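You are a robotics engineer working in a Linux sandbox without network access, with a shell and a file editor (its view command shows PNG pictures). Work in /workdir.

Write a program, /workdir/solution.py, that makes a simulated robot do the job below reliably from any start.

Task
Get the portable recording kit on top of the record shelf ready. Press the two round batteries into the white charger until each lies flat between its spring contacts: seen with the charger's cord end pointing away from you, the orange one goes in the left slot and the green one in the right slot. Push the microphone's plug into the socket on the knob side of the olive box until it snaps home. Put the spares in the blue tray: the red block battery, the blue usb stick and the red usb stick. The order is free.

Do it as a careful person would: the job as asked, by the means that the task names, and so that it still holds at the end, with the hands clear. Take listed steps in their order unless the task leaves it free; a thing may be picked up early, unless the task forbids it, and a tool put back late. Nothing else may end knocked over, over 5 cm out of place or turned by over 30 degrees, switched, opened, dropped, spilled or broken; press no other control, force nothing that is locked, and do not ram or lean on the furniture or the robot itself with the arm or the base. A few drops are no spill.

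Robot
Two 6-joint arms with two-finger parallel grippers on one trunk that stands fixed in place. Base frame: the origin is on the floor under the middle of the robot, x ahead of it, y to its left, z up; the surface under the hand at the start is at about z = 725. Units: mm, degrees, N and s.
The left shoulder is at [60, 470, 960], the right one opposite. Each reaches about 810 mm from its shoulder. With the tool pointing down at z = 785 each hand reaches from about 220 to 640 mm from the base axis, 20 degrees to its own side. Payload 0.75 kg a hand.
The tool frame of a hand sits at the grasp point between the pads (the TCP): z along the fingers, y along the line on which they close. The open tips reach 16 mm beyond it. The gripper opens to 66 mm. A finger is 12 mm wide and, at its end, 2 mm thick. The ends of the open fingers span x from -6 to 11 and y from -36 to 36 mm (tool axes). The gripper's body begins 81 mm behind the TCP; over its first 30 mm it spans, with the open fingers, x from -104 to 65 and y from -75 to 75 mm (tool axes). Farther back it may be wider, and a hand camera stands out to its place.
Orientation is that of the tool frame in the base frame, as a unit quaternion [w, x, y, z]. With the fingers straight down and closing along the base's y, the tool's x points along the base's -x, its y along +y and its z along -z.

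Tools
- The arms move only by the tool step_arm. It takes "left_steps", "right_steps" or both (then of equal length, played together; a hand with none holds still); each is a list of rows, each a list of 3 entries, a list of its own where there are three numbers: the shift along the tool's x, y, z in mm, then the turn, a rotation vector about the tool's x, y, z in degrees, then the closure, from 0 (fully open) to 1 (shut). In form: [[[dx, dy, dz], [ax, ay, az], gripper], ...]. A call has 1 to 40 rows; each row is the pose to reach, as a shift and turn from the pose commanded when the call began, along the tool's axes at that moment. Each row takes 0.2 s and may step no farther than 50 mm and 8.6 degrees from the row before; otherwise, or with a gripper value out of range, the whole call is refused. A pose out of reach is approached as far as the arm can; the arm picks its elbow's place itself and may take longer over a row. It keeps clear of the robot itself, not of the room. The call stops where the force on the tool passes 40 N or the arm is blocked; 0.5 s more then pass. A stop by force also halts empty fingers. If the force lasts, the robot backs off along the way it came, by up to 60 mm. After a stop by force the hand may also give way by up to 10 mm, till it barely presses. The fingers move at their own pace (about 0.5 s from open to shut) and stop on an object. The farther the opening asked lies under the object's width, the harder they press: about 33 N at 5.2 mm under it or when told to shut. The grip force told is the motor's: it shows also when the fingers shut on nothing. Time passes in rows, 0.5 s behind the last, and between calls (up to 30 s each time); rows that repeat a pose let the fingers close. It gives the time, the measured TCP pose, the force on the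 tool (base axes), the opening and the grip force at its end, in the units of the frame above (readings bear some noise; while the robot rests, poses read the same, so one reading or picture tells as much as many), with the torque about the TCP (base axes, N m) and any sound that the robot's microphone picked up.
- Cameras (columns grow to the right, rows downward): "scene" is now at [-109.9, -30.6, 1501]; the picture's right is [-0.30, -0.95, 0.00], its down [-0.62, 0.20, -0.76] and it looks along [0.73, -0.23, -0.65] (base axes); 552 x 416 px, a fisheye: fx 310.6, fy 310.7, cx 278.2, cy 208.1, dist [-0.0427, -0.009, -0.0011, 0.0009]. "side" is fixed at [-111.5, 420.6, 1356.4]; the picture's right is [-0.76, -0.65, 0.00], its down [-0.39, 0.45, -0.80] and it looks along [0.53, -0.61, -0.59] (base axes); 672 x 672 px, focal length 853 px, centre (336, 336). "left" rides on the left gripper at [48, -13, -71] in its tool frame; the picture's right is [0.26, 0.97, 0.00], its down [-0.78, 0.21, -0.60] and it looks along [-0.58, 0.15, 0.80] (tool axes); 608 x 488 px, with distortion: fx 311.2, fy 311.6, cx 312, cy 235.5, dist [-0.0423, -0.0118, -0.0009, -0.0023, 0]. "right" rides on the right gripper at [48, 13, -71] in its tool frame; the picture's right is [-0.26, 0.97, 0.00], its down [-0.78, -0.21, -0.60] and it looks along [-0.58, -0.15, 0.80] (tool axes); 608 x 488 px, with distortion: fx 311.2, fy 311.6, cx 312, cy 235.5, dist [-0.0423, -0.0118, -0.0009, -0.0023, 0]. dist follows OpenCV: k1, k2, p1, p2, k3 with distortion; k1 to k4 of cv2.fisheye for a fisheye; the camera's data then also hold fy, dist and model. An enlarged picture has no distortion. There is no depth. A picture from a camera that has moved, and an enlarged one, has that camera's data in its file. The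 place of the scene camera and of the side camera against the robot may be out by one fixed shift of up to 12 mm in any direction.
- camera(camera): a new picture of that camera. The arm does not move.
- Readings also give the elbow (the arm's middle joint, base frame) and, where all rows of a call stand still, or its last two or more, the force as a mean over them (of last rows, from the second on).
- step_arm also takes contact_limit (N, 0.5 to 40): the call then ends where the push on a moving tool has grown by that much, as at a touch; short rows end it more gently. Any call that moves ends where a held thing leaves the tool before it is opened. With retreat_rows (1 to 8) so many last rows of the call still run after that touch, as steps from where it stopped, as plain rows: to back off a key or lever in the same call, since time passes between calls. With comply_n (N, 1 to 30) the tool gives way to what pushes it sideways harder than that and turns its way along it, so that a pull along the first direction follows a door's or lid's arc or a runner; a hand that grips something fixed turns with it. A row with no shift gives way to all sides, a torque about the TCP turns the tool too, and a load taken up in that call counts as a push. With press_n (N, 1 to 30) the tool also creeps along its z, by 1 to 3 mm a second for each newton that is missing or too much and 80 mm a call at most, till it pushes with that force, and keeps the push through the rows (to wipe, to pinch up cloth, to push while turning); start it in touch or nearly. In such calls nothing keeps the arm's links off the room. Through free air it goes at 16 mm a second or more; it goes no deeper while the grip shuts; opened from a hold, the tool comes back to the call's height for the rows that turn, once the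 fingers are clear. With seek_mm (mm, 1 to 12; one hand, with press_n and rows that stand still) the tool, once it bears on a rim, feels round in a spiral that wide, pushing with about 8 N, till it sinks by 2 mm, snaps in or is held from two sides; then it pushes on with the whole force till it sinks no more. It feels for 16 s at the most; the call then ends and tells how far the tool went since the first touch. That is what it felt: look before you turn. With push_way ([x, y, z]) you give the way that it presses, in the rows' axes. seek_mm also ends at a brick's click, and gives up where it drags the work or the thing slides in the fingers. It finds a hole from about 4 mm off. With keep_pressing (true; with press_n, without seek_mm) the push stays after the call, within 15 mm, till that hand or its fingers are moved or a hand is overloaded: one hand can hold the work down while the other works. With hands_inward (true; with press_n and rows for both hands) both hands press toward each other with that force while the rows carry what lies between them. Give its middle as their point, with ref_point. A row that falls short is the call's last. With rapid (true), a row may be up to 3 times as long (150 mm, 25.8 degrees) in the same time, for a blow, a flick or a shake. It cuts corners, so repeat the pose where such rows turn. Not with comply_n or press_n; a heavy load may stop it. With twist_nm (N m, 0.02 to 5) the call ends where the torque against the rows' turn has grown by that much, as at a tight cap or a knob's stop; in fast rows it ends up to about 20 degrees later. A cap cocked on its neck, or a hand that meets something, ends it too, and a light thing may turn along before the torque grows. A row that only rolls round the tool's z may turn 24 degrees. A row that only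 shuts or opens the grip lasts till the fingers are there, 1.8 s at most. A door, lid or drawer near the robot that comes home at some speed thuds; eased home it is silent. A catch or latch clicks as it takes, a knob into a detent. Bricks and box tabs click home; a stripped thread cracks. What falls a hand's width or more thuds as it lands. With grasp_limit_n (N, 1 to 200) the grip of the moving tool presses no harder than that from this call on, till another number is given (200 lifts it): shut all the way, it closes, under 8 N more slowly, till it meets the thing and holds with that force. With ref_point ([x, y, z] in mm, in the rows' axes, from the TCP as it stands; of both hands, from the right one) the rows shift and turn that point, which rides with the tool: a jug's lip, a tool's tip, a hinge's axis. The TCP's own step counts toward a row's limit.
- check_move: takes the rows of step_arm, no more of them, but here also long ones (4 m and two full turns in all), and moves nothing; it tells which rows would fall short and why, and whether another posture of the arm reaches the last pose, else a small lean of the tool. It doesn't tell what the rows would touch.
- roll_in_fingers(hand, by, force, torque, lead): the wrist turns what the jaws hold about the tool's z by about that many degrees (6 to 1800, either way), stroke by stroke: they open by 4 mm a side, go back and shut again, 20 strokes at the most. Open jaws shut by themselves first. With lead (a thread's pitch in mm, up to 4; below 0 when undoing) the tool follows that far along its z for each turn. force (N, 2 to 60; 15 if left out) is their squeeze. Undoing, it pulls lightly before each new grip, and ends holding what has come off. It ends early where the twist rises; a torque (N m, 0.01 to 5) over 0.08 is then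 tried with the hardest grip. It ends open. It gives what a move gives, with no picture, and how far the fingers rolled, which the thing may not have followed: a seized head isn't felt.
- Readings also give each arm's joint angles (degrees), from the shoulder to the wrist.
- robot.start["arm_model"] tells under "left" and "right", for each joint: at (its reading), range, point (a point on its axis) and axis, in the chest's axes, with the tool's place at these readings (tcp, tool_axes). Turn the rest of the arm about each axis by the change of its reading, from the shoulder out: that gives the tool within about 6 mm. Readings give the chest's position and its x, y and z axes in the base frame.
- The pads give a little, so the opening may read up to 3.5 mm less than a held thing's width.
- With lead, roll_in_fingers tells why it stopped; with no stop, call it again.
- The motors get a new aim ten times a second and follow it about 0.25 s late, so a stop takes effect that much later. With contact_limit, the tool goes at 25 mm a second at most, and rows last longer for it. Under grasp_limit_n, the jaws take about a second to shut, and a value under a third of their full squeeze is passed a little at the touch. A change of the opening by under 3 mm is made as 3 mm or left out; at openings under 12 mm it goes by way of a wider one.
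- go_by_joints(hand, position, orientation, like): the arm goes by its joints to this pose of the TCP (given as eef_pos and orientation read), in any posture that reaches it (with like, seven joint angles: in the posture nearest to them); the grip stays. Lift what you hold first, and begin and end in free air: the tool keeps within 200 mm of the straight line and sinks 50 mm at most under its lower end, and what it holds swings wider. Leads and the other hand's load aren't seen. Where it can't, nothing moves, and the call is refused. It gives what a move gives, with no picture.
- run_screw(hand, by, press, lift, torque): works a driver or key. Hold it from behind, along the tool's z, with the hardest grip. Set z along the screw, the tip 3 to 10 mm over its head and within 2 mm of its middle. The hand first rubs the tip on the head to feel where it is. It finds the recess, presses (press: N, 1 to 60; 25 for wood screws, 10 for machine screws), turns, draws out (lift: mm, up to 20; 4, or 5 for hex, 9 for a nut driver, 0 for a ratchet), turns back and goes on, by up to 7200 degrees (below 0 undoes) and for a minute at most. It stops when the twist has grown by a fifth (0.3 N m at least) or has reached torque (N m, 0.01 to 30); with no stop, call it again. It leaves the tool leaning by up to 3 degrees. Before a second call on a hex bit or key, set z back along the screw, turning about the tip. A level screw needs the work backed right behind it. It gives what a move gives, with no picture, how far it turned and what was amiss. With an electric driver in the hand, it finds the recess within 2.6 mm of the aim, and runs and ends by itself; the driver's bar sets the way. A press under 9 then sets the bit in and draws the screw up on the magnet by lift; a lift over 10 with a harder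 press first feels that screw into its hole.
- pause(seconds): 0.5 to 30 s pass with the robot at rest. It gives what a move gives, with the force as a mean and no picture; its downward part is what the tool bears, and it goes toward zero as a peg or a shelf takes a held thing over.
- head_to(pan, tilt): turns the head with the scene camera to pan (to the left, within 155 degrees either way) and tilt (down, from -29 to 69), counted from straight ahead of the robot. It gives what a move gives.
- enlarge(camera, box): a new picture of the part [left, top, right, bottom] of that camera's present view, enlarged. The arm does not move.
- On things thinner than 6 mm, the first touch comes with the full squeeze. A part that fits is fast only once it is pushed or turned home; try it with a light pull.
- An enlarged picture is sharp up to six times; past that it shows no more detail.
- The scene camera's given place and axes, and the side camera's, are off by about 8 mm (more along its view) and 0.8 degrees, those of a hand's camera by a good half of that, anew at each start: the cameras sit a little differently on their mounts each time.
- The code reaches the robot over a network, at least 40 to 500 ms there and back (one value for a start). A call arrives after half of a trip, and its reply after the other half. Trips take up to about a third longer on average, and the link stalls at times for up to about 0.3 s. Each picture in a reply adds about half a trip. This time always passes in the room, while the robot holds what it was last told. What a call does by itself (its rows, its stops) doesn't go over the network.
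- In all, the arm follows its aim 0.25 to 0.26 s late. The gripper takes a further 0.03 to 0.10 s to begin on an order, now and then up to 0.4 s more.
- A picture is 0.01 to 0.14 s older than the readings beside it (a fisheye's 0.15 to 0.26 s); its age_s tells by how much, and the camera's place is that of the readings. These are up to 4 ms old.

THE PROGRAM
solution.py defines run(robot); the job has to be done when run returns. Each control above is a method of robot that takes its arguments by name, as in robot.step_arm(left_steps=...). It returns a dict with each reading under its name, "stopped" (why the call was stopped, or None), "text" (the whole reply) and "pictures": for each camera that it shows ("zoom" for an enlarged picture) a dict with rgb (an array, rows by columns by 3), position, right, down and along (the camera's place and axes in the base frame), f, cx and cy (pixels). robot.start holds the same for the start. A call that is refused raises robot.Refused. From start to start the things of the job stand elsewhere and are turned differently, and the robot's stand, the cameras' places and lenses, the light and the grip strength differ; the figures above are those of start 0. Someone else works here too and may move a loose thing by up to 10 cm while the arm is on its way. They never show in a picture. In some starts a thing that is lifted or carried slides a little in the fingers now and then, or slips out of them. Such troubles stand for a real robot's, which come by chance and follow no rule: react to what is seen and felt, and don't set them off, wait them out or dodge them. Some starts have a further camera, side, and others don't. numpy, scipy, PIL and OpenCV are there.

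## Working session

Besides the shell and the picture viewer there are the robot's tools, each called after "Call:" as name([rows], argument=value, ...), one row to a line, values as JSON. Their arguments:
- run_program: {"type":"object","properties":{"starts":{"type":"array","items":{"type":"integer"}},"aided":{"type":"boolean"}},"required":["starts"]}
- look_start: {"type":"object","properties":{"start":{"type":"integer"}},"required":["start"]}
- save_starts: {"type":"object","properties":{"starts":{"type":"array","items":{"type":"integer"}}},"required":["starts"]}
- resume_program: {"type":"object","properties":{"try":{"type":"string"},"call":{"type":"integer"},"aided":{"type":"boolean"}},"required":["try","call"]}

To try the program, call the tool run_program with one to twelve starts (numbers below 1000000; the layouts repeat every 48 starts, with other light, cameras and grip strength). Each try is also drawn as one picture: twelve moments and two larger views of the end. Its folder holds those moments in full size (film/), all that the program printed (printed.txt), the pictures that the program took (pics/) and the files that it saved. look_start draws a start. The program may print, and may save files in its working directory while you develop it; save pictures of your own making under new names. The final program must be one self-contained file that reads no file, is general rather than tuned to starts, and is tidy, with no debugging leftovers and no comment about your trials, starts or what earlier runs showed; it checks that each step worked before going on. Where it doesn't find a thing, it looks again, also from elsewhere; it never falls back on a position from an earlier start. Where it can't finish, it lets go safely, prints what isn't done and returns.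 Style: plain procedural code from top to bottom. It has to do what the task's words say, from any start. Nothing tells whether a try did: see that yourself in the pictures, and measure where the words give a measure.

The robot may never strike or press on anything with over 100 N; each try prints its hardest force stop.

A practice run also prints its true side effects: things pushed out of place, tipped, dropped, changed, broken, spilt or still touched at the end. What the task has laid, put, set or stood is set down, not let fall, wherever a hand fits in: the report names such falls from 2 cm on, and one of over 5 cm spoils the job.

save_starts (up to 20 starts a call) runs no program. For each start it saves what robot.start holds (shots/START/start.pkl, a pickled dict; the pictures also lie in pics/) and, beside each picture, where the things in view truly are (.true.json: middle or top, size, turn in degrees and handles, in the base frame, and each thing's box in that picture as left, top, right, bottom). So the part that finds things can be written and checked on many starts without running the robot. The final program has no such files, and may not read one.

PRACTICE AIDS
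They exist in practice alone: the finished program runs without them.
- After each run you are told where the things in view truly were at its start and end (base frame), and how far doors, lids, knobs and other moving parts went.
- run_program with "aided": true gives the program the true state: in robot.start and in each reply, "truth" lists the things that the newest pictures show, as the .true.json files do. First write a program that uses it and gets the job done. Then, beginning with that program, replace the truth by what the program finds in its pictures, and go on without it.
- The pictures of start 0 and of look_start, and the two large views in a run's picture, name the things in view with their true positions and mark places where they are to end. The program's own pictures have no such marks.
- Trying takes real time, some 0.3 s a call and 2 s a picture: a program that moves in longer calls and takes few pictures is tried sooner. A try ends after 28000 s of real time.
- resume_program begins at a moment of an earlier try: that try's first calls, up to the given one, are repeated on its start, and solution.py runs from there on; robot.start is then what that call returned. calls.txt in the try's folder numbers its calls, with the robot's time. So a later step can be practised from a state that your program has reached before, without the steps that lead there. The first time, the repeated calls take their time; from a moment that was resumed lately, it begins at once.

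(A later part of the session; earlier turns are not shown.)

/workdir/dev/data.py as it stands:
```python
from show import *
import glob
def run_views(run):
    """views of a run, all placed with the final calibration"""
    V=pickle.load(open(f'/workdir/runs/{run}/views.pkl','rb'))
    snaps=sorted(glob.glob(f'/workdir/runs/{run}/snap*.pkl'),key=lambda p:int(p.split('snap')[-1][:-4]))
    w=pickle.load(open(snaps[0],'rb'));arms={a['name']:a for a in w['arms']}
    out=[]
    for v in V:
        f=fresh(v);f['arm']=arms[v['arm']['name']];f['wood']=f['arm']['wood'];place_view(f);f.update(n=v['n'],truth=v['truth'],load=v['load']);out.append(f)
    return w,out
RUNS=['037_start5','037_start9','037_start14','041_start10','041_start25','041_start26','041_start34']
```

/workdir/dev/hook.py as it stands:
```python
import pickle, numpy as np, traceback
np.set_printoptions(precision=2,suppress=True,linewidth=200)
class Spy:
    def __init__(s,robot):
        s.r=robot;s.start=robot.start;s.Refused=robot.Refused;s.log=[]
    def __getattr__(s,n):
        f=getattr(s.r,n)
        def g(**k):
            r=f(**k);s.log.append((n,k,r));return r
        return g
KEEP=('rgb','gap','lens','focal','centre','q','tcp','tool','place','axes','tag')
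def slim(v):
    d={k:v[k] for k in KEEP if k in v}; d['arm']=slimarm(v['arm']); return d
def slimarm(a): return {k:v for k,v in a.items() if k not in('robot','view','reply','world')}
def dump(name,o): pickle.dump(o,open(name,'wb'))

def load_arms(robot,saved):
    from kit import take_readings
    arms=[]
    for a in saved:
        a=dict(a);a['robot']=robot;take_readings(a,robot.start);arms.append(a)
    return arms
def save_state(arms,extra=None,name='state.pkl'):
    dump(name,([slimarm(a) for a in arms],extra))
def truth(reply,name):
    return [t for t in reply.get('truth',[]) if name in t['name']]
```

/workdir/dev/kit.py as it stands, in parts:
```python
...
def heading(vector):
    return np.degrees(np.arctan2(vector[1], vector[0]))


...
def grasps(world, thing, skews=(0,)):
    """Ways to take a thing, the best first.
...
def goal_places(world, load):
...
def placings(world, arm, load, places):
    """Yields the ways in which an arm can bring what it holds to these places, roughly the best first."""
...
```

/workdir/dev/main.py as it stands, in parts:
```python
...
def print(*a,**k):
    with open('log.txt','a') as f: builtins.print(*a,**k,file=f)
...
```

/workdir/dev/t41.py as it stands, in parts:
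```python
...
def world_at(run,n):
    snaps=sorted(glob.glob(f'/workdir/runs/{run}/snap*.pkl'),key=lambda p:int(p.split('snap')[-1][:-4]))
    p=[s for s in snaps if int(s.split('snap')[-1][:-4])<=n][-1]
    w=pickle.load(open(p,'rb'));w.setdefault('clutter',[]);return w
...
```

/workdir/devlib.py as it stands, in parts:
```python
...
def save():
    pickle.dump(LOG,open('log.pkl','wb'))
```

```bash
cd /workdir && cat src/g_act.py src/i_run.py
```

```text
# ---------------------------------------------------------------- moving about

def at(arm, point):
    """Where a point of the tool frame is."""
    position, rotation = tool_pose(arm)
    return position + rotation @ point


def home_in(arm, point, goal, tolerance, tries):
    """Brings a point of the tool frame to a place, in small steps."""
    for _ in range(tries):
        miss = goal - at(arm, point)
        if np.linalg.norm(miss) < tolerance:
            break
        nudge(arm, 0.8 * miss, point)


def detour(world, arm, q, boxes):
    """How far the hand and its load must go up, and back from the wall, to pass safely in a posture."""
    position, rotation = tool_pose(arm, q)
    points = hand_points(arm["gap"])[0]
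    if arm["load"]:
        corners = lattice(-1, 1, -1, 1, -1, 1, 1.5) * extent(arm["load"])
        points = np.r_[points, corners @ arm["load"]["rotation"].T + arm["load"]["position"]]
    points = points @ rotation.T + position
    outside = gaps(points, boxes)
    tops = boxes[0][:, 2] + (np.abs(boxes[1][:, 2]) * boxes[2]).sum(1)
    ground = np.where(outside[1:, :, :2].max(2) < 20, tops[1:, None], 0).max(0, initial=world["shelf"] + 14)
    return max(0, (ground + 16 - points[:, 2]).max()), max(0, 6 - outside[0, :, 0].min())


def travel(world, arm, position, rotation):
    """Goes to a pose, low over the shelf but clear of the things on it. An idle other arm makes way first."""
    goal = posture(arm, position, rotation)
    if goal is None:
        raise Failed("a pose is out of reach")
    for other in world["arms"]:
        if other is not arm and not other["parked"] and not other["load"]:
            withdraw(world, other)
    if arm["adrift"]:
        anchor(arm, arm["q"] + arm["band"])
    arm["parked"], start, origin = False, arm["q"], tool_pose(arm)[0]
    boxes = obstacles(world, arm["load"]["name"] if arm["load"] else None)
    count = int(max(np.linalg.norm(position - origin) / 22, np.abs(goal - start).max() / 5)) + 3
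    postures = [start + (goal - start) * share for share in gentle(count)]
    poses = [tool_pose(arm, q) for q in postures]
    needs = np.array([detour(world, arm, q, boxes) for q in postures])
    heights = np.array([pose[0][2] for pose in poses])
    # The way goes no lower than the straight line, and rises and sinks gradually.
    lifts = np.maximum(needs[:, 0], np.interp(gentle(count), [0, 1], [origin[2], position[2]]) - heights)
    slope = 8 * np.abs(np.subtract.outer(range(count + 1), range(count + 1)))
    lifts, backs = (np.maximum(need - slope, 0).max(1) for need in (lifts, needs[:, 1]))
    path = [start]
    for q, (point, facing), lift, back in zip(postures, poses, lifts, backs):
        shifted = inverse(arm, point + lift * UP - back * world["wall"][1][:, 0], facing, q + arm["offset"])
        raised = q + lift / forward(arm, q)[2][2, 1] * np.array([0, 1, 0, 0, -1, 0])
        path.append(raised if shifted is None or np.abs(shifted - q).max() > 30 else shifted - arm["offset"])
    rise, sink = (np.linspace(a, b, int(np.abs(b - a).max() / 1.5) + 2)[1:] for a, b in (path[:2], (path[-1], goal)))
    follow(arm, list(rise) + path[2:] + list(sink))


def withdraw(world, arm):
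    """Takes an empty hand up and out of the way."""
    if tool_pose(arm)[0][2] < world["shelf"] + 120:
        travel(world, arm, np.array([330.0, 330 * arm["side"], world["shelf"] + 200]), fingers_down(-20 * arm["side"]))
    park(arm)


def viewpoint(world, arm, target, height, yaw, slant):
    """A tool pose from which the camera sees a place over the fingers, or None. It looks `slant` off the vertical."""
    rotation = fingers_down(yaw, slant - 18)
    camera = target + height * (UP - np.tan(np.radians(slant)) * spin(yaw)[:, 0])
    position = camera - rotation @ arm["mount"][0]
    q = posture(arm, position, rotation, 2)
    if q is None or q[2] < 42 or room(position, rotation, 66, obstacles(world)) < 10:
        return None
    return position, rotation


def look_over(world, arm, target, count, height=200):
    """Up to so many views of a place, from different sides."""
    views, bearing = [], heading(target - arm["points"][1])
    for side in (0, 45, -45, 80, -80):
        poses = (viewpoint(world, arm, target, height, bearing + side, slant) for slant in (15, 25, 35, 45))
        pose = next((pose for pose in poses if pose), None)
        if pose and len(views) < count:
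            travel(world, arm, *pose)
            if not arm["load"]:
                set_gap(arm, 66)
            views.append(look(arm))
    return views


def nearest_arm(world, position):
    return min(world["arms"], key=lambda arm: np.linalg.norm(position - arm["points"][1]))


# ---------------------------------------------------------------- keeping track of things

def convincing(thing):
    least = 0.45 if thing["name"] in SPARES or thing["name"] in SLOTS else 0.33
    return thing["score"] > least and thing["doubt"] < 1


def note(world, thing):
    """Keeps the pose of a thing that has been seen. What lies in it has moved along."""
    old = world["things"].get(thing["name"], thing)
    swivel = spin(wrap(heading(thing["rotation"][:, 0]) - heading(old["rotation"][:, 0]), 180))
    for other in world["things"].values():
        if GOALS.get(other["name"]) == old["name"] and lies_over(old, other["position"]):
            other.update(position=thing["position"] + swivel @ (other["position"] - old["position"]),
                         rotation=swivel @ other["rotation"])
    world["things"][thing["name"]] = thing
    world["unsure"].discard(thing["name"])


def settled(world, views, thing):
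    """A small thing that turns up within the tray lies on the tray's floor."""
    tray = world["things"].get("tray")
    if tray and thing["name"] in GOALS and np.all(np.abs(within(tray, thing["position"]))[:2] < [60, 38]):
        height = world["shelf"] + TRAY_FLOOR + thing["size"][2] / 2
        if thing["position"][2] < height - 1:
            return fit(views, dict(thing, position=np.r_[thing["position"][:2], height]))
    return thing


def mistaken(world, thing):
    """Whether a fit lies on another thing of the same colour, which fits there about as well."""
    return any(other["name"] != thing["name"] and other["seed"][0] == thing["seed"][0]
               and other["name"] not in world["unsure"] and other["score"] > thing["score"] - 0.15
               and np.linalg.norm((other["position"] - thing["position"])[:2]) < 14
               for other in world["things"].values())


def identify(world, views, name, raised=False):
    """Looks for a thing anywhere in some views, on the shelf or raised on others; tells whether it was found."""
    fits = []
    for level in (4, 12, 24, 52) if raised else (0,):
        fits += locate(views, name, world["shelf"] + level, LOOSE if raised else LEVEL)
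    fits = [settled(world, views, thing) for thing in fits if thing["score"] > 0.25]
    if name == "plug":
        fits = [dict(thing, score=thing["score"] + plug_likeness(views, thing) - 0.6) for thing in fits]
    fits = [thing for thing in fits if convincing(thing) and not mistaken(world, thing)]
    if fits:
        thing = max(fits, key=lambda thing: thing["score"])
        if name == "box" and thing["rotation"][0, 1] < 0:         # its outline is the same both ways round
            thing["rotation"] = thing["rotation"] @ spin(180)
        note(world, thing)
    return bool(fits)


def confirm(world, views, name, freedom=LEVEL):
    """Refines a thing's pose if the views show it near its known place, and tells whether they do."""
    fits = [fit(views, world["things"][name], reaches, freedom) for reaches in ((4, 2.5, 1.5), (10, 7, 4, 2.5, 1.5))]
    thing = max(fits, key=lambda thing: thing["score"])
    if convincing(thing):
        note(world, thing)
    return convincing(thing)


def recognise(world, views, name):
    """Looks for a thing in its slot, at its known place and anywhere else on the shelf."""
    return (name in SLOTS and "charger" in world["things"] and check_battery(world, views, name)
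            or confirm(world, views, name) or identify(world, views, name))


def search(world, name, arm=None):
    """Looks for a thing round its last known place, and then all over the shelf."""
    old, views = world["things"].get(name), []
    world["unsure"].add(name)
    if old:
        arm = arm or nearest_arm(world, old["position"])
        target = np.r_[old["position"][:2], world["shelf"] + old["size"][2] / 2]
        views = look_over(world, arm, target, 2, 135 if arm["load"] else 200)
        if views and recognise(world, views, name):
            return
        if arm["load"]:
            raise Failed(f"the {name} was not seen")
        if views and name in GOALS and identify(world, views, name, raised=True):
            return
    for arm in world["arms"]:
        for back, aside in ((380, 50), (380, 280), (200, 170)):
            target = np.array([world["wall"][0][0] - back, aside * arm["side"], world["shelf"]])
            views += look_over(world, arm, target, 1, 260)
    if not (identify(world, views, name) or name in GOALS and identify(world, views, name, raised=True)):
        raise Failed(f"the {name} was not found")


def still_held(world, arm):
    """Whether the hand has its load. One that has slipped out is noted as lying somewhere below."""
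    load = arm["load"]
    if load and arm["gap"] < load["width"] - 4.5:
        thing, arm["load"] = carried(load, *tool_pose(arm)), None
        thing["position"][2] = world["shelf"] + thing["size"][2] / 2
        world["things"][load["name"]] = dict(thing, rotation=spin(heading(thing["rotation"][:, 0])))
        world["unsure"].add(load["name"])
    return arm["load"] is not None


def check_load(world, arm, views, pitches=()):
    """Makes sure that the hand still holds its load. Measures how it lies there, and tells whether that worked."""
    load = arm["load"]
    if not still_held(world, arm):
        raise Failed(f"the {load['name']} slipped out of the hand")
    position, rotation = tool_pose(arm)
    freedom, fits = (3, 0.7, 2, 1 + load["skew"], 8, 1 + load["skew"]), []
    for pitch, reaches in [(0, (4,)), (0, (10, 7, 4))] + [(pitch, (7, 4)) for pitch in pitches]:
        swivel = turn([0, pitch, 0])
        start = dict(load, position=GRIP + swivel @ (load["position"] - GRIP), rotation=swivel @ load["rotation"])
        fits.append(fit(views, carried(start, position, rotation), reaches + (2.5, 1.5, 1), freedom, rotation))
    thing = max(fits, key=lambda thing: thing["score"] + 0.05 * (thing is fits[0]))
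    if thing["score"] > 0.3:
        arm["load"] = dict(thing, position=(thing["position"] - position) @ rotation,
                           rotation=rotation.T @ thing["rotation"])
    return thing["score"] > 0.3


# ---------------------------------------------------------------- taking and setting down

def backed_off(position, rotation):
    return position - HOVER * rotation[:, 2], rotation


def grip(world, name, way):
    """Closes on a thing by a planned grasp. Tells False if a last look shows the thing to lie elsewhere."""
    arm, before = way["arm"], world["things"][name]
    if way["gap"] < arm["gap"]:
        set_gap(arm, way["gap"])
    travel(world, arm, *backed_off(way["position"], way["rotation"]))
    set_gap(arm, way["gap"])
    views = [look(arm)]
    if not (confirm(world, views, name) or recognise(world, views, name)):
        raise Failed(f"the {name} is not where it was")
    thing = world["things"][name]
    swivel = wrap(heading(thing["rotation"][:, 0]) - heading(before["rotation"][:, 0]))
    if np.linalg.norm(thing["position"] - before["position"]) > 6 or abs(swivel) > 8:
        return False
    rotation = spin(swivel) @ way["rotation"]
    position = thing["position"] + spin(swivel) @ (way["position"] - before["position"])
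    move(arm, position + 7 * UP, rotation, pace=9)
    home_in(arm, GRIP, position + rotation @ GRIP + 4 * UP, 1.5, 5)
    home_in(arm, GRIP, position + rotation @ GRIP, 0.9, 3)
    set_gap(arm, 0)
    load = in_hand(thing, *tool_pose(arm))
    if not -4 < arm["gap"] - load["width"] < 2.5 + load["skew"] / 2:
        set_gap(arm, max(way["gap"], arm["gap"] + 6))
        raise Failed(f"the fingers didn't close properly on the {name}")
    arm["load"] = load
    return True


def lift(arm, height=22):
    position, rotation = tool_pose(arm)
    move(arm, position + height * UP, rotation, pace=6, learn=False)


def approach(world, arm, places, target):
    """Carries the load to just before the best of its places, and looks at both the load and the target there."""
    sure = target is None
    for _ in range(4):
        way = next(placings(world, arm, arm["load"], places()), None)
        if way is None:
            raise Failed(f"the {arm['load']['name']} can't be brought to its place")
        travel(world, arm, way["pose"][0] - 25 * way["pose"][1][:, 2] + 8 * UP, way["pose"][1])
        views = [look(arm)]
        check_load(world, arm, views)
        if sure:
            return way["position"], way["rotation"]
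        before = world["things"][target]
        seen = confirm(world, views, target, STEADY if target == "tray" else LEVEL)
        if not seen:
            search(world, target, arm)
        after = world["things"][target]
        sure = np.linalg.norm(after["position"] - before["position"]) < 8
        if seen and sure:
            swivel = after["rotation"] @ before["rotation"].T
            return after["position"] + swivel @ (way["position"] - before["position"]), swivel @ way["rotation"]
    raise Failed(f"the {target} doesn't stay in one place")


def let_go(world, arm):
    """Opens the fingers a little and draws them off the load."""
    relax(arm)
    position, rotation = tool_pose(arm)
    if arm["load"]:
        world["things"][arm["load"]["name"]], arm["load"] = carried(arm["load"], position, rotation), None
    set_gap(arm, arm["gap"] + 8)
    move(arm, *backed_off(position, rotation), pace=7, learn=False)


def set_down(world, arm, places, target=None):
    """Sets the load down on the shelf or in the tray, and looks where it lies."""
    position, rotation = approach(world, arm, places, target)
    load = arm["load"]
    move(arm, *holding(load, position + 8 * UP, rotation), pace=8)
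    home_in(arm, load["position"], position + 4 * UP, 1.5, 3)
    home_in(arm, load["position"], position - 0.8 * UP, 1.2, 2)
    let_go(world, arm)
    views = [look(arm)]
    if target:
        views += look_over(world, arm, world["things"][target]["position"], 1, 190)
        if not confirm(world, views, target):
            search(world, target)
    world["things"][load["name"]].update(position=position, rotation=rotation)
    if not confirm(world, views, load["name"]):
        search(world, load["name"])


# ---------------------------------------------------------------- the batteries

def seat_battery(world, arm):
    """Lowers the battery into its slot, its end first against the contact at the cord end, and presses it flat."""
    name = arm["load"]["name"]
    _, rotation = approach(world, arm, lambda: goal_places(world, arm["load"]), "charger")
    load = arm["load"]
    move(arm, *holding(load, slot_pose(world, name, along=-2, above=18)[0], rotation), pace=6)
    for along, above, tolerance, tries in ((-2, 15, 1.0, 5), (-1.5, 9, 1.0, 3), (2.5, 5.5, 1.0, 2), (2, -1, 1.5, 2)):
        home_in(arm, load["position"], slot_pose(world, name, along=along, above=above)[0], tolerance, tries)
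    bear(arm, load["position"], -6 * UP)
    let_go(world, arm)
    views = [look(arm)]
    for count, height in ((1, 130), (3, 160)):
        views += look_over(world, arm, slot_pose(world, name)[0], count, height)
        if not (confirm(world, views, "charger") and check_battery(world, views, name)):
            raise Failed(f"the {name} was not seen on the charger")
        if in_slot(world, name):
            break


def check_battery(world, views, name):
    """Measures how a battery lies in its slot or elsewhere on the charger, and tells whether it shows there at all."""
    old, charger = world["things"][name], world["things"]["charger"]
    # On the white charger the pale end doesn't show, so the battery is taken to point the way it did before.
    position, rotation = slot_pose(world, name, 0 if old["rotation"][:, 0] @ charger["rotation"][:, 0] > 0 else 180)
    starts = [(position, rotation)] + [(point + 6 * axes[:, 0], axes)
                                       for point, axes in spot(views, old, world["shelf"] + 22)
                                       if axes[:, 0] @ old["rotation"][:, 0] > 0 and lies_over(charger, point)]
    # The charger also shines on the battery's flanks, so that less of them shows the colour.
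    sleeve = dict(old, position=position, rotation=rotation, parts=[(old["seed"][0], ("sleeve", -24.3, 12.5, 6.3))])
    flat = fit(views, sleeve, (3, 2, 1.5), (2, 2, 0.3, 0.01, 0.5, 2), rotation)
    free = max((fit(views, dict(sleeve, position=point, rotation=axes), (8, 5, 2.5, 1.5), ASKEW, axes)
                for point, axes in starts), key=lambda thing: thing["score"])
    thing = free if free["score"] > flat["score"] + 0.08 else flat
    seen = thing["score"] > (0.3 if thing is flat else 0.45)
    if seen:
        note(world, dict(thing, parts=old["parts"]))
    return seen


def in_slot(world, name):
    thing = world["things"][name]
    position, rotation = slot_pose(world, name)
    along, aside, above = (thing["position"] - position) @ rotation
    return abs(along) < 4 and abs(aside) < 3.5 and -5 < above + 25 * abs(thing["rotation"][2, 0]) < 3.2


# ---------------------------------------------------------------- the job

# The red stick goes first while the tray is empty. The tall block battery would stand in the hand's way there.
WAITING = {"red usb stick": -60, "block battery": 45}


def copies(views):
    """The survey's views with their arms' common wood tones. What is worked out from a copy is dropped with it."""
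    return [dict(view, wood=view["arm"]["wood"]) for view in views]


def get_bearings(world):
    """Calibrates the arms and finds the things."""
    views = survey(world["arms"], 0)
    try:
        world["shelf"] = calibrate(world["arms"], views)
    except Failed as trouble:
        print(trouble)
        views = survey(world["arms"], np.array([25, -50, -10]))
        world["shelf"] = calibrate(world["arms"], views)
    map_shelf(world, copies(views))
    for name in MODELS:
        identify(world, copies(views), name)


def is_done(world, name):
    if world["unsure"] & {name, GOALS[name]}:
        return False
    return in_slot(world, name) if name in SLOTS else in_tray(world, name) if name in SPARES else plugged(world)


def next_move(world, names):
    """The first of these things that can be taken well, else the least awkward one. The plug waits for the others.

    A thing whose place is in doubt comes first, with no plan.
    """
    for name in names:
        if world["unsure"] & {name, GOALS[name]}:
            return name, None
    options = []
    for name in names:
        way = plan(world, name) if name != "plug" or not options else None
        if way:
            options.append((way["cost"] + WAITING.get(name, 0), name, way))
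            if options[-1][0] < 28:
                break
    return min(options)[1:] if options else (names[0], None)


def find_again(world, name):
    """Looks for a thing and for its goal."""
    if not world["unsure"] & {name, GOALS[name]}:
        raise Failed(f"there is no way to take the {name}")
    if GOALS[name] in world["unsure"]:
        search(world, GOALS[name])
    if name == "plug" and snapped(world):
        check_plug(world, look_over(world, nearest_arm(world, world["home"]), plug_pose(world, PIN_LENGTH)[0], 2))
    elif name in world["unsure"]:
        search(world, name)


def bring(world, name, way):
    """Takes one thing and brings it to its goal, or to a place from where that can be done."""
    arm = way["arm"]
    if name == "plug" and not snapped(world) and not box_is_backed(world):
        back_the_box(world, arm)
    elif not grip(world, name, way):
        print(f"the {name} has been moved")
    elif name == "plug" and snapped(world):
        draw_box_back(world, arm)
    else:
        lift(arm)
        if way["relay"]:
            set_down(world, arm, lambda: [way["relay"]])
        elif name in SLOTS:
            seat_battery(world, arm)
        elif name in SPARES:
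            set_down(world, arm, lambda: tray_places(world, arm["load"]), "tray")
        else:
            plug_in(world, arm)
            draw_box_back(world, arm)


def put_aside(world, arm):
    """Sets the load down on bare shelf nearby."""
    lift(arm, 10)
    if arm["load"]["name"] == "plug":
        position, rotation = tool_pose(arm)
        move(arm, position - 45 * world["things"]["box"]["rotation"][:, 1], rotation, pace=8, learn=False)
    load, here = arm["load"], carried(arm["load"], *tool_pose(arm))
    set_down(world, arm, lambda: [(cost + np.linalg.norm(turn_of(rotation @ here["rotation"].T)) / 10, point, rotation)
                                  for cost, point, rotation in free_places(world, load, here["position"])])


def lower(world, arm):
    """Lowers the load until it rests on whatever is below."""
    position, rotation = tool_pose(arm)
    above = at(arm, arm["load"]["position"])[2] - arm["load"]["size"][2] / 2 - world["shelf"]
    for depth in np.arange(4, above + 4, 4):
        move(arm, position - depth * UP, rotation, pace=99, learn=False)
        if tool_pose(arm)[0][2] > position[2] - depth + 9:
            break


def recover(world):
    """After a step has gone wrong: frees the hands without letting anything fall, and takes them off the shelf."""
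    for arm in world["arms"]:
        if arm["parked"]:
            continue
        attempt(world, relax, arm)
        for way_out in (put_aside, lower):
            if still_held(world, arm) and not (arm["load"]["name"] == "plug" and snapped(world)):
                attempt(world, way_out, world, arm)
        if arm["load"] or tool_pose(arm)[0][2] < world["shelf"] + 45:
            attempt(world, let_go, world, arm)


def attempt(world, step, *arguments):
    """Runs a step and tells whether it worked."""
    try:
        step(*arguments)
    except (Failed, world["robot"].Refused) as trouble:
        print(trouble)
        return False
    return True


def review(world):
    """Looks once more at what has been put into the charger and the tray."""
    for goal in ("charger", "tray"):
        names = [name for name in GOALS if GOALS[name] == goal and is_done(world, name)]
        if names:
            place = world["things"][goal]["position"]
            views = look_over(world, nearest_arm(world, place), place, 2, 160)
            world["unsure"].update(names + [goal])
            if confirm(world, views, goal):
                for name in names:
                    (check_battery if name in SLOTS else confirm)(world, views, name)


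def work(world, tries):
    """Goes on until each thing is at its goal or has used up its tries."""
    while names := [name for name in GOALS if tries[name] and not is_done(world, name)]:
        name, way = next_move(world, names)
        tries[name] -= 1
        if not (attempt(world, bring, world, name, way) if way else attempt(world, find_again, world, name)):
            tries[name] = max(0, tries[name] - 1)
            recover(world)
            world["unsure"].update([name, GOALS[name]])


def run(robot):
    arms = [make_arm(robot, name) for name in ("left", "right")]
    world = dict(robot=robot, arms=arms, things={}, unsure=set(MODELS))
    if attempt(world, get_bearings, world):
        tries = dict.fromkeys(GOALS, 16)
        work(world, tries)
        attempt(world, review, world)
        work(world, tries)
        for arm in arms:
            if not arm["parked"]:
                attempt(world, withdraw, world, arm)
    undone = [f"the {name} is not in the {goal}" for name, goal in GOALS.items() if not is_done(world, name)]
    print("Not done: " + "; ".join(undone) if undone else "The recording kit is ready.")
```

```bash
cd /workdir && python3 - <<'EOF'
from PIL import Image
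import glob
names=['042_right','045_right','258_right','260_right','278_right','280_right','284_right','286_right','288_right']
ims=[Image.open(f'runs/056_start39/pics/{n}.png').convert('RGB') for n in names]
W,H=608,488
M=Image.new('RGB',(W*3,H*3))
for i,im in enumerate(ims): M.paste(im.resize((W,H)),((i%3)*W,(i//3)*H))
M.save('/tmp/m39.png')
EOF
```

```text
(no output)
```

View /tmp/m39.png

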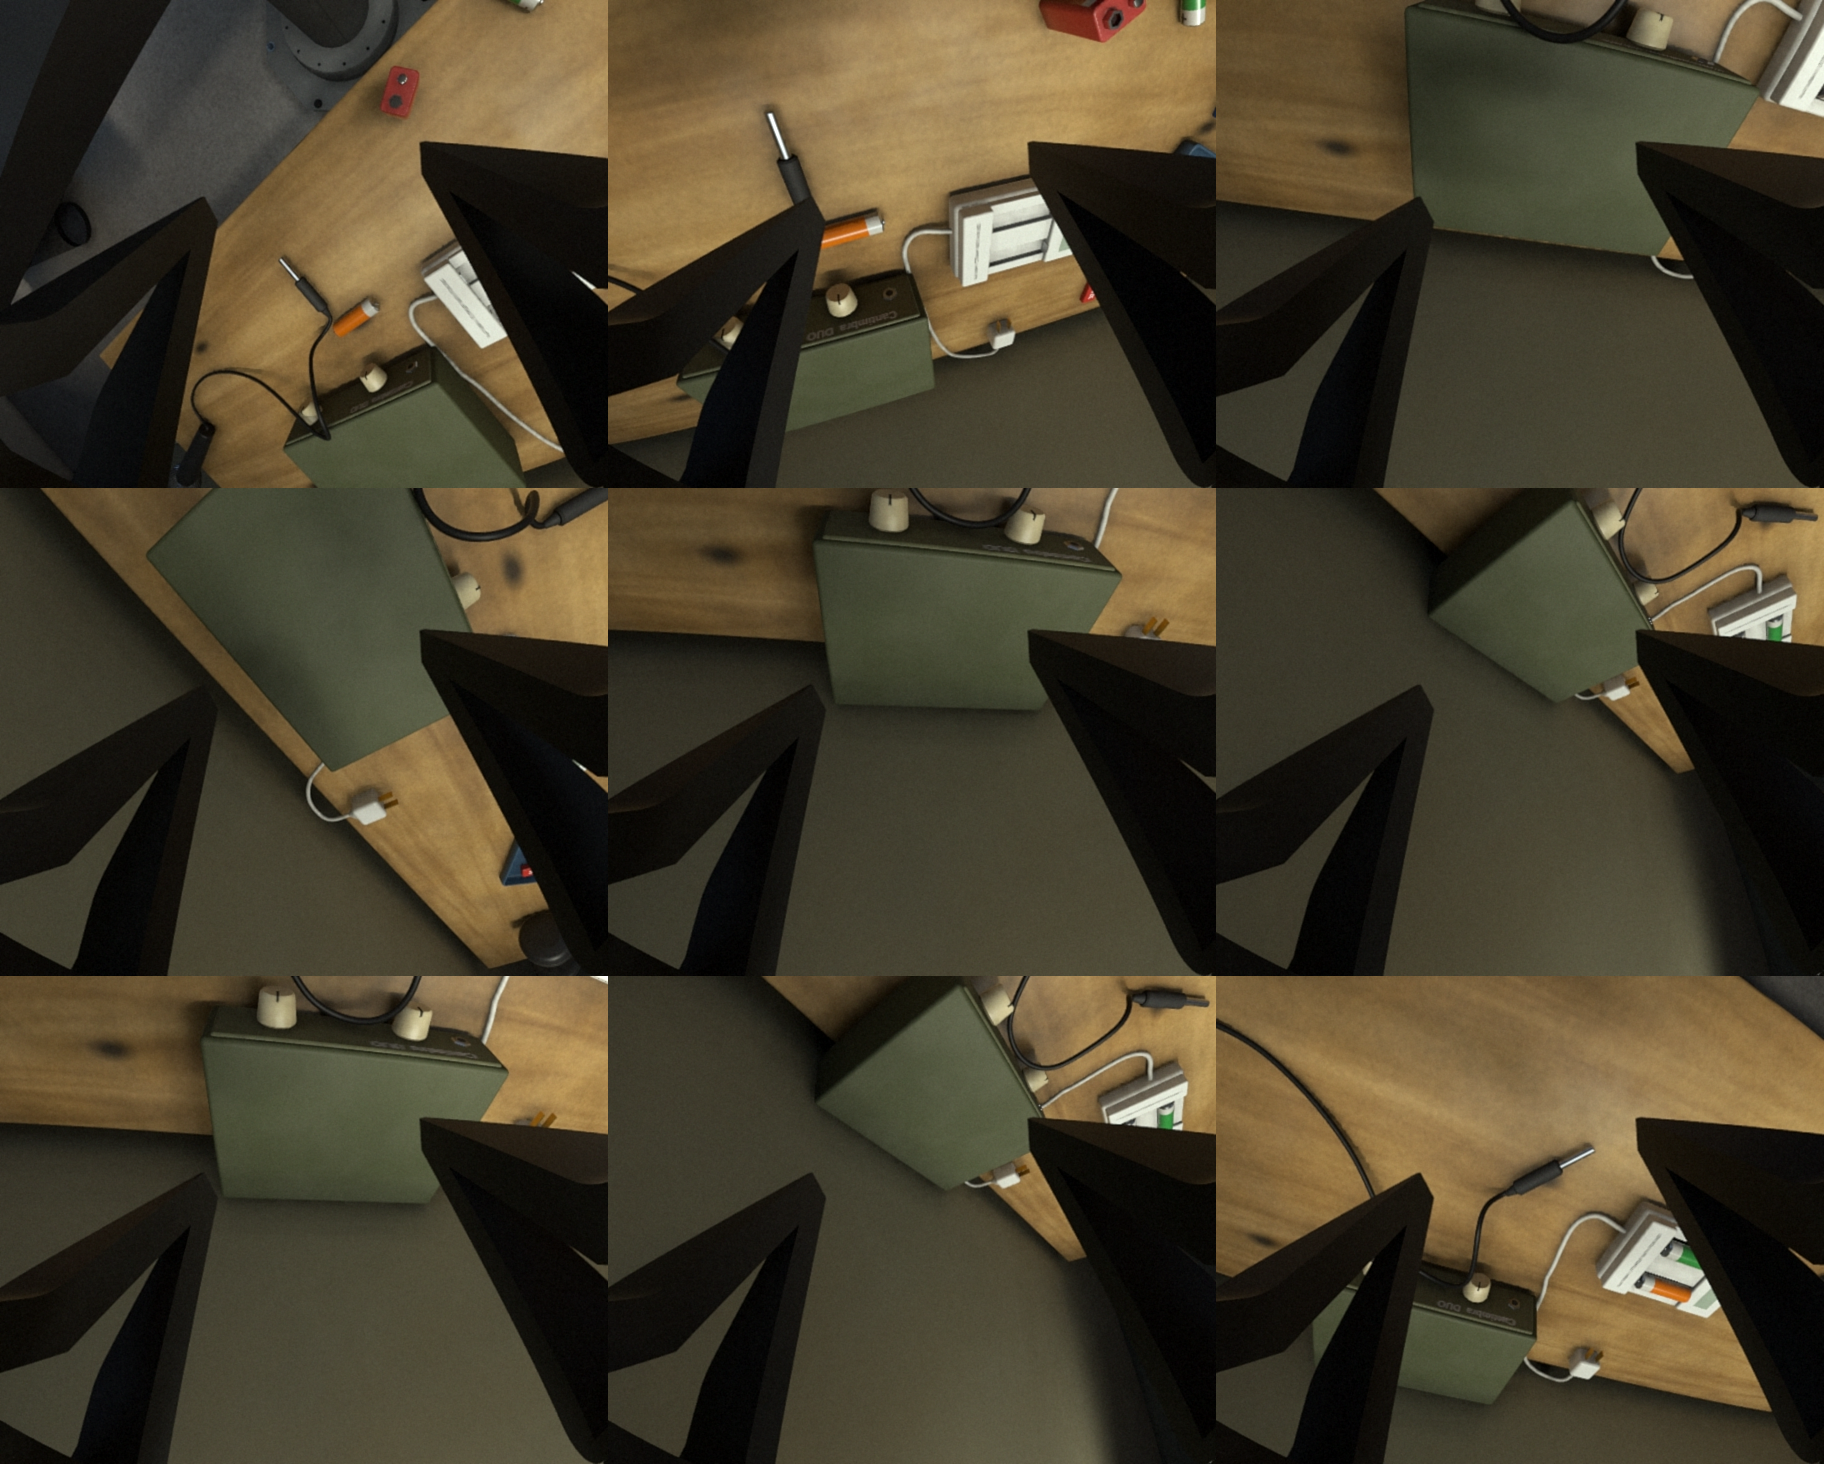

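```bash
cd /workdir && cp solution.py final_v1.py && cp -r src src_bak_v1final && cat dev/full.py && cat dev/main.py && cat dev/t41.py | head -60 && cp dev/full.py solution.py
```

```text
import sys
sys.path.insert(0,'/workdir/dev')
from main import *
import builtins,io
def run(robot):
    guarded(kit.run,robot)
import sys,time,traceback,os
sys.path.insert(0,'/workdir/dev')
import kit
from show import *
from hook import Spy,slim,slimarm,dump
S=dict(n=0,views=[],base=0,tr=[],pic=0)
import builtins
def print(*a,**k):
    with open('log.txt','a') as f: builtins.print(*a,**k,file=f)
def kit_print(*a):
    print(S['n'],'!!',*a)
    if not str(a[0]).startswith('calibration'): builtins.print(S['n'],*a)
kit.print=kit_print
def drop(f,k):
    """practice only: lets the load go part way through a long move"""
    key=next(iter(k));rows=k[key];arm=S['armed']
    if key!=arm['name']+'_steps' or len(rows)<9 or not arm['load']: return None
    S['armed']=None;cut=int(S['rng'].uniform(.15,1)*(len(rows)-2))+2
    rows=[list(r) for r in rows[:cut]]
    for r in rows[-2:]: r[2]=1-(arm['gap']+9)/66
    r=f(**{key:rows});S['n']+=1
    r=f(**{key:[[[0,0,0],[0,0,0],1]]*3});r['stopped']='let go for practice'
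    kit_print('DROP',arm['load']['name'],'row',cut,len(k[key]),np.round(r[arm['name']+'_eef_pos']))
    return r
class Rob(Spy):
    def __getattr__(s,n):
        f=getattr(s.r,n)
        def g(**k):
            r=(drop(f,k) if n=='step_arm' and S.get('armed') else None) or f(**k);S['n']+=1;S['t']=r.get('t',S.get('t'))
            if r.get('truth'): S['tr']=r['truth']
            if r.get('stopped') or r.get('heard'):
                h='left' if 'left_steps' in k or k.get('hand')=='left' else 'right'
                print('   #',S['n'],n,str(r.get('stopped'))[:75],r.get('heard'),np.round(r[h+'_eef_pos']),np.round(r[h+'_wrist_force']),np.round(r[h+'_joint angles']),len(k.get(h+'_steps',[])))
            return r
        return g
def wrap_fn(name,after=None,before=None):
    f=getattr(kit,name)
    def g(*a,**k):
        if before: before(*a,**k)
        r=f(*a,**k)
        if after: after(r,*a,**k)
        return r
    setattr(kit,name,g)
def e(t):
    try: return err(t,S['tr'])
    except Exception: return None
def show(views,things,tag):
    for v in views[:3]:
        im=draw(v,things);cv2.putText(im,'%d %s'%(S['n'],tag),(8,24),0,.8,(0,255,255),2);cv2.imwrite('v%03d.jpg'%S['pic'],im);S['pic']+=1
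def on_view(v,*a):
    d=slim(v);d['wood']=v.get('wood');d['n']=S['n'];d['truth']=S['tr'];d['load']=v['arm']['load'];S['views'].append(d)
wrap_fn('look',on_view);wrap_fn('look_closer',on_view)
def on_confirm(r,w,views,name,*a,**k):
    t=w['things'].get(name)
    print('  ',S['n'],'see',name,r,'%.2f %.2f'%(t.get('score',0),t.get('doubt',0)) if t else '',t['position'] if t else '',e(t) if t else '')
    if len(views)<22: show(views,[t] if t else [],name+' '+str(r))
wrap_fn('confirm',on_confirm);wrap_fn('identify',on_confirm)
def pre_load(w,arm,views,*a): S['old']=arm['load']
def on_load(r,w,arm,views,*a):
    l=arm['load'];t=carried(l,*tool_pose(arm))
    print('  ',S['n'],'load %.2f'%l['score'],l['position'],'moved',l['position']-S['old']['position'],turn_of(l['rotation']@S['old']['rotation'].T),'err',e(t),'gap',arm['gap'],'tilt %.1f'%(90+np.degrees(np.arcsin(t['rotation'][2,0]))),[x[2] for x in tru('microphone plug')] if t['name']=='plug' else '');show(views[-2:],[t],'load')
wrap_fn('check_load',on_load,pre_load)
def on_batt(r,w,views,name):
    if not r: return
    t=w['things'][name];p,R=slot_pose(w,name);print('  ',S['n'],'slot %.2f'%t['score'],(t['position']-p)@R,round(t['rotation'][2,0],3),kit.in_slot(w,name),[(a['centre'],a['tilt']) for a in true_of(S['tr'],name)]);show(views,[t],'slot')
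wrap_fn('check_battery',on_batt)
def describe(p):
    R=p['rotation'];return '%s c%.0f y%.0f l%.0f g%.0f %s'%(p['arm']['name'][0],p['cost'],heading(np.cross(R[:,1],UP)),-np.degrees(np.arcsin(R[2,0])),p['gap'],'' if p['relay'] is None else 'RELAY '+str(p['relay'][1][:2].round()))
def snap(w):
    d=dict(w);d.pop('robot',0);d['arms']=[slimarm(a) for a in w['arms']];dump('snap%d.pkl'%S['n'],d)
def pre_bring(w,name,way): print(S['n'],'t',S.get('t'),'BRING',name,describe(way))
wrap_fn('bring',None,pre_bring)
wrap_fn('next_move',None,lambda w,n:snap(w))
for f in('plug_in','seat_battery'): wrap_fn(f,None,lambda w,arm,f=f:(snap(w),print('  ',S['n'],f)))
def tru(*keys): return [(x['centre'],x['yaw'],x['tilt']) for k in keys for x in S['tr'] if k in x['name'] and 'centre' in x]
def on_aim(r,w,arm):
    b=w['things']['box'];p,R=plug_pose(w,0);t=dict(SOCKET_MODEL,position=b['position']+b['rotation']@SOCKET,rotation=R)
    print('  ',S['n'],'socket',t['position'],tru('input socket'))
wrap_fn('aim_plug',on_aim)
def on_shift(r,w,v):
    b=w['things']['box'];p,R=plug_pose(w,0);t=dict(SOCKET_MODEL,position=b['position']+b['rotation']@SOCKET+(0 if r is None else r),rotation=R)
    print('  ',S['n'],'shift',v['arm']['name'],r);show([dict(v)],[t],'socket')
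wrap_fn('socket_shift',on_shift)
def pre_bear(arm,point,force):
    if abs(force[2])<5: print('  ',S['n'],'push',at(arm,point),tru('microphone plug','input socket'))
def on_bear(r,arm,point,force):
    if abs(force[2])<5: print('  ',S['n'],'pushed',at(arm,point),tru('microphone plug','input socket'))
wrap_fn('bear',on_bear,pre_bear)
def on_plug(r,w,views):
    t=w['things']['plug'];print('  ',S['n'],'plug sits %.2f'%t['score'],e(t),kit.plugged(w));show(views,[t],'plug')
wrap_fn('check_plug',on_plug)
def load_world(robot,path):
    w=pickle.load(open(path,'rb'));S['n']=int(path.split('snap')[-1][:-4])
    w['robot']=robot;w.setdefault('unsure',set())
    for a in w['arms']: a['robot']=robot;a.setdefault('sounds','');take_readings(a,robot.start)
    for t in list(w['things'].values())+[a['load'] for a in w['arms'] if a['load']]:
        m=[k for k in MODELS[t['name']] if np.allclose(k['size'],t['size'])];t['parts']=m[0]['parts'];t['seed']=m[0]['seed']
    return w
def guarded(f,robot):
    t0=time.time()
    try: f(Rob(robot))
    except Exception: kit_print(traceback.format_exc()[-900:])
    finally:
        print('t',S.get('t'))
        dump('views.pkl',S['views']);print('calls',S['n'],'real',round(time.time()-t0))
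def with_drops(share):
    S['rng']=np.random.default_rng(int(os.getcwd().split('start')[-1]))
    S['todo']={n for n in GOALS if S['rng'].random()<share}
    def arm_it(w,arm,*a):
        if arm['load']['name'] in S['todo']: S['todo'].discard(arm['load']['name']);S['armed']=arm
    wrap_fn('approach',None,arm_it);wrap_fn('plug_in',None,arm_it)
from data import *
import copy,time
def world_at(run,n):
    snaps=sorted(glob.glob(f'/workdir/runs/{run}/snap*.pkl'),key=lambda p:int(p.split('snap')[-1][:-4]))
    p=[s for s in snaps if int(s.split('snap')[-1][:-4])<=n][-1]
    w=pickle.load(open(p,'rb'));w.setdefault('clutter',[]);return w
if __name__=='__main__':
  for run,ns,name,n0 in (('048_start51',(96,98),'orange battery',98),('048_start51',(96,),'orange battery',98),('048_start54',(166,168),'green battery',166),('048_start54',(216,),'green battery',166),('048_start54',(316,),'green battery',166),('048_start54',(332,),'green battery',166)):
    _,V=run_views(run);w=world_at(run,n0)
    vs=[v for v in V if v['n'] in ns]
    r=check_battery(w,vs,name);t=w['things'][name]
    print(run,ns,r,'%.2f'%t['score'],t['position'],t['rotation'][2,0],err(t,vs[0]['truth']))
    if r and len(ns)>1:
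        p=plan(w,name);print(p and (p['cost'],p['gap'],p['relay']))
  w=world_at('048_start56',297);print(w['things']['orange battery']['position']);t0=time.time();p=plan(w,'orange battery');print(p and (p['cost'],p['gap'],p['relay'],p['load']['width']),time.time()-t0)
  w=world_at('048_start58',85);p=plan(w,'red usb stick');print(p and (p['cost'],p['gap'],p['relay'],p['load']['width']))
```

Call:
run_program(starts=[39], aided=true)

```text
start 39: the program ran to its end; ended at 664 s after 279 calls; force stops 0; side effects: none; picture: runs/057_start39/film.png
truly, at the start (base frame, mm): rechargeable battery middle [449.0, -181.0, 732.0], turned 93.0 degrees; first charger slot top [499.0, -57.0, 743.0], turned 90.0 degrees; rechargeable battery middle [325.0, 52.0, 732.0], turned 21.0 degrees; second charger slot top [461.0, -57.0, 743.0], turned 90.0 degrees; usb stick middle [401.0, 140.0, 729.0], turned 90.0 degrees; blue battery tray middle [503.0, 147.0, 732.0], turned -117.0 degrees; usb stick middle [621.0, 70.0, 729.0], turned 90.0 degrees; block battery middle [333.0, -38.0, 749.0], turned -57.0 degrees; microphone plug middle [408.0, -202.0, 731.0], turned 90.0 degrees; interface input socket middle [507.0, -164.0, 748.0], turned -90.0 degrees; interface gain knob middle [499.0, -200.0, 748.0], turned to 135.0 degrees (shut 0.0, open 270.0); battery charger middle [480.0, -50.0, 739.0], turned 180.0 degrees; microphone cord middle [455.0, -319.0, 750.0]; interface volume knob middle [499.0, -280.0, 752.0], turned to 135.0 degrees (shut 0.0, open 270.0); olive audio interface middle [570.0, -230.0, 751.0], turned -90.0 degrees; charger mains cord middle [592.0, -115.0, 729.0]
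truly, at the end (base frame, mm): rechargeable battery middle [500.0, -60.0, 750.0], turned 90.0 degrees; first charger slot top [499.0, -59.0, 743.0], turned 90.0 degrees; rechargeable battery middle [463.0, -59.0, 750.0], turned -90.0 degrees; second charger slot top [461.0, -59.0, 743.0], turned 90.0 degrees; usb stick middle [490.0, 113.0, 733.0], turned 63.0 degrees; blue battery tray middle [506.0, 145.0, 732.0], turned -117.0 degrees; usb stick middle [521.0, 177.0, 733.0], turned 77.0 degrees; block battery middle [517.0, 139.0, 753.0], turned -11.0 degrees; microphone plug middle [408.0, -202.0, 731.0], turned 90.0 degrees; interface input socket middle [507.0, -164.0, 748.0], turned -90.0 degrees; microphone cord middle [455.0, -319.0, 750.0]; headphones middle [500.0, 410.0, 762.0], turned 90.0 degrees; interface volume knob middle [499.0, -280.0, 752.0], turned to 135.0 degrees (shut 0.0, open 270.0); interface gain knob middle [499.0, -200.0, 748.0], turned to 135.0 degrees (shut 0.0, open 270.0); microphone middle [503.0, -527.0, 740.0], turned -158.0 degrees; olive audio interface middle [570.0, -230.0, 751.0], turned -90.0 degrees
truly, parts that move: interface gain knob turns from 0 (shut) to 270 (open) degrees: 135 at the start, 135 to 135 on the way, 135 at the end; interface volume knob turns from 0 (shut) to 270 (open) degrees: 135 at the start, 135 to 135 on the way, 135 at the end
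222 there is no way to take the plug
231 there is no way to take the plug
240 there is no way to take the plug
249 there is no way to take the plug
258 there is no way to take the plug
279 Not done: the plug is not in the box
```

```bash
cd /workdir && ls runs/057_start39 | grep snap | tr '\n' ' '; grep -v "see \|load " runs/057_start39/log.txt | head -50; cd dev && cat > t46.py <<'EOF'
from t41 import *
np.set_printoptions(precision=1,suppress=True)
w=world_at('057_start39',222)
print('wall',w['wall'][0])
for b in w['clutter']: print(b[0],b[2])
for n,t in w['things'].items(): print(n,t['position'],round(heading(t['rotation'][:,0])),round(t['score'],2))
t=w['things']['plug']
ws=grasps(w,t);print(len(ws),[(round(x['cost']),x['arm']['name']) for x in ws])
ws=grasps(w,t,range(-40,41,10));print(len(ws),[(round(x['cost']),x['arm']['name']) for x in ws])
for g in ws[:3]:
    print(list(placings(w,g['arm'],g['load'],goal_places(w,t))))
EOF
python3 t46.py
```

```text
snap118.pkl snap143.pkl snap165.pkl snap186.pkl snap201.pkl snap222.pkl snap223.pkl snap231.pkl snap232.pkl snap240.pkl snap241.pkl snap249.pkl snap250.pkl snap258.pkl snap259.pkl snap49.pkl snap62.pkl snap85.pkl snap99.pkl 49 !! calibration: 55 pairs of views agree within 0.27 mm
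49 !! calibration: 178 pairs of views agree within 0.24 mm
49 !! calibration: 176 pairs of views agree within 0.22 mm
62 t 143.7 BRING red usb stick l c42 y-9 l40 g35 
85 t 190.3 BRING green battery r c16 y21 l8 g28 
   99 seat_battery
   118 slot 0.91 [0.9  1.15 0.05] -0.0 True [([449.0, -181.0, 732.0], 0), ([462.0, -59.0, 750.0], 0)]
118 t 280.3 BRING blue usb stick l c6 y-0 l8 g32 
143 t 352.1 BRING block battery l c0 y-147 l8 g40 
165 t 419.3 BRING orange battery r c82 y-67 l35 g29 RELAY [ 392. -108.]
186 t 488.5 BRING orange battery r c26 y120 l8 g28 
   201 seat_battery
   222 slot 0.85 [ 0.52  1.34 -0.02] -0.0 True [([500.0, -60.0, 750.0], 0), ([463.0, -59.0, 750.0], 0)]
222 !! there is no way to take the plug
231 !! there is no way to take the plug
240 !! there is no way to take the plug
249 !! there is no way to take the plug
258 !! there is no way to take the plug
   271 slot 0.83 [ 0.54  1.38 -0.02] -0.0 True [([500.0, -60.0, 750.0], 0), ([463.0, -59.0, 750.0], 0)]
   271 slot 0.89 [0.45 1.04 0.  ] -0.0 True [([500.0, -60.0, 750.0], 0), ([463.0, -59.0, 750.0], 0)]
279 !! Not done: the plug is not in the box
t 663.6
calls 279 real 1040
wall [788.   -1.  724.6]
[ 429.  -418.   762.6] [ 2.  1. 38.]
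[ 449.  -450.   762.6] [18. 31. 38.]
[ 485.  -462.   762.6] [18. 35. 38.]
[ 514.  -486.   762.6] [11. 11. 38.]
[ 492.  -226.   762.6] [11. 63. 38.]
[ 513.  -242.   762.6] [10. 75. 38.]
[419.  405.  762.6] [12. 54. 38.]
[449.  407.  762.6] [18. 74. 38.]
[485.  410.  762.6] [18. 79. 38.]
[521.  413.  762.6] [18. 80. 38.]
[557.  417.  762.6] [18. 76. 38.]
[593.  419.  762.6] [18. 74. 38.]
orange battery [497.3 -58.1 749.5] 90 0.85
green battery [459.7 -58.5 749.6] -90 0.91
blue usb stick [487.6 114.6 732.6] 153 0.82
red usb stick [518.7 178.8 732.6] 166 0.81
block battery [514.4 141.  751.1] 168 0.87
tray [503.7 146.8 731.6] 63 0.91
charger [477.2 -50.8 739.1] -90 0.77
plug [ 405.5 -201.6  730.6] 178 1.05
box [ 565.5 -228.6  750.6] -90 0.6
0 []
0 []
```

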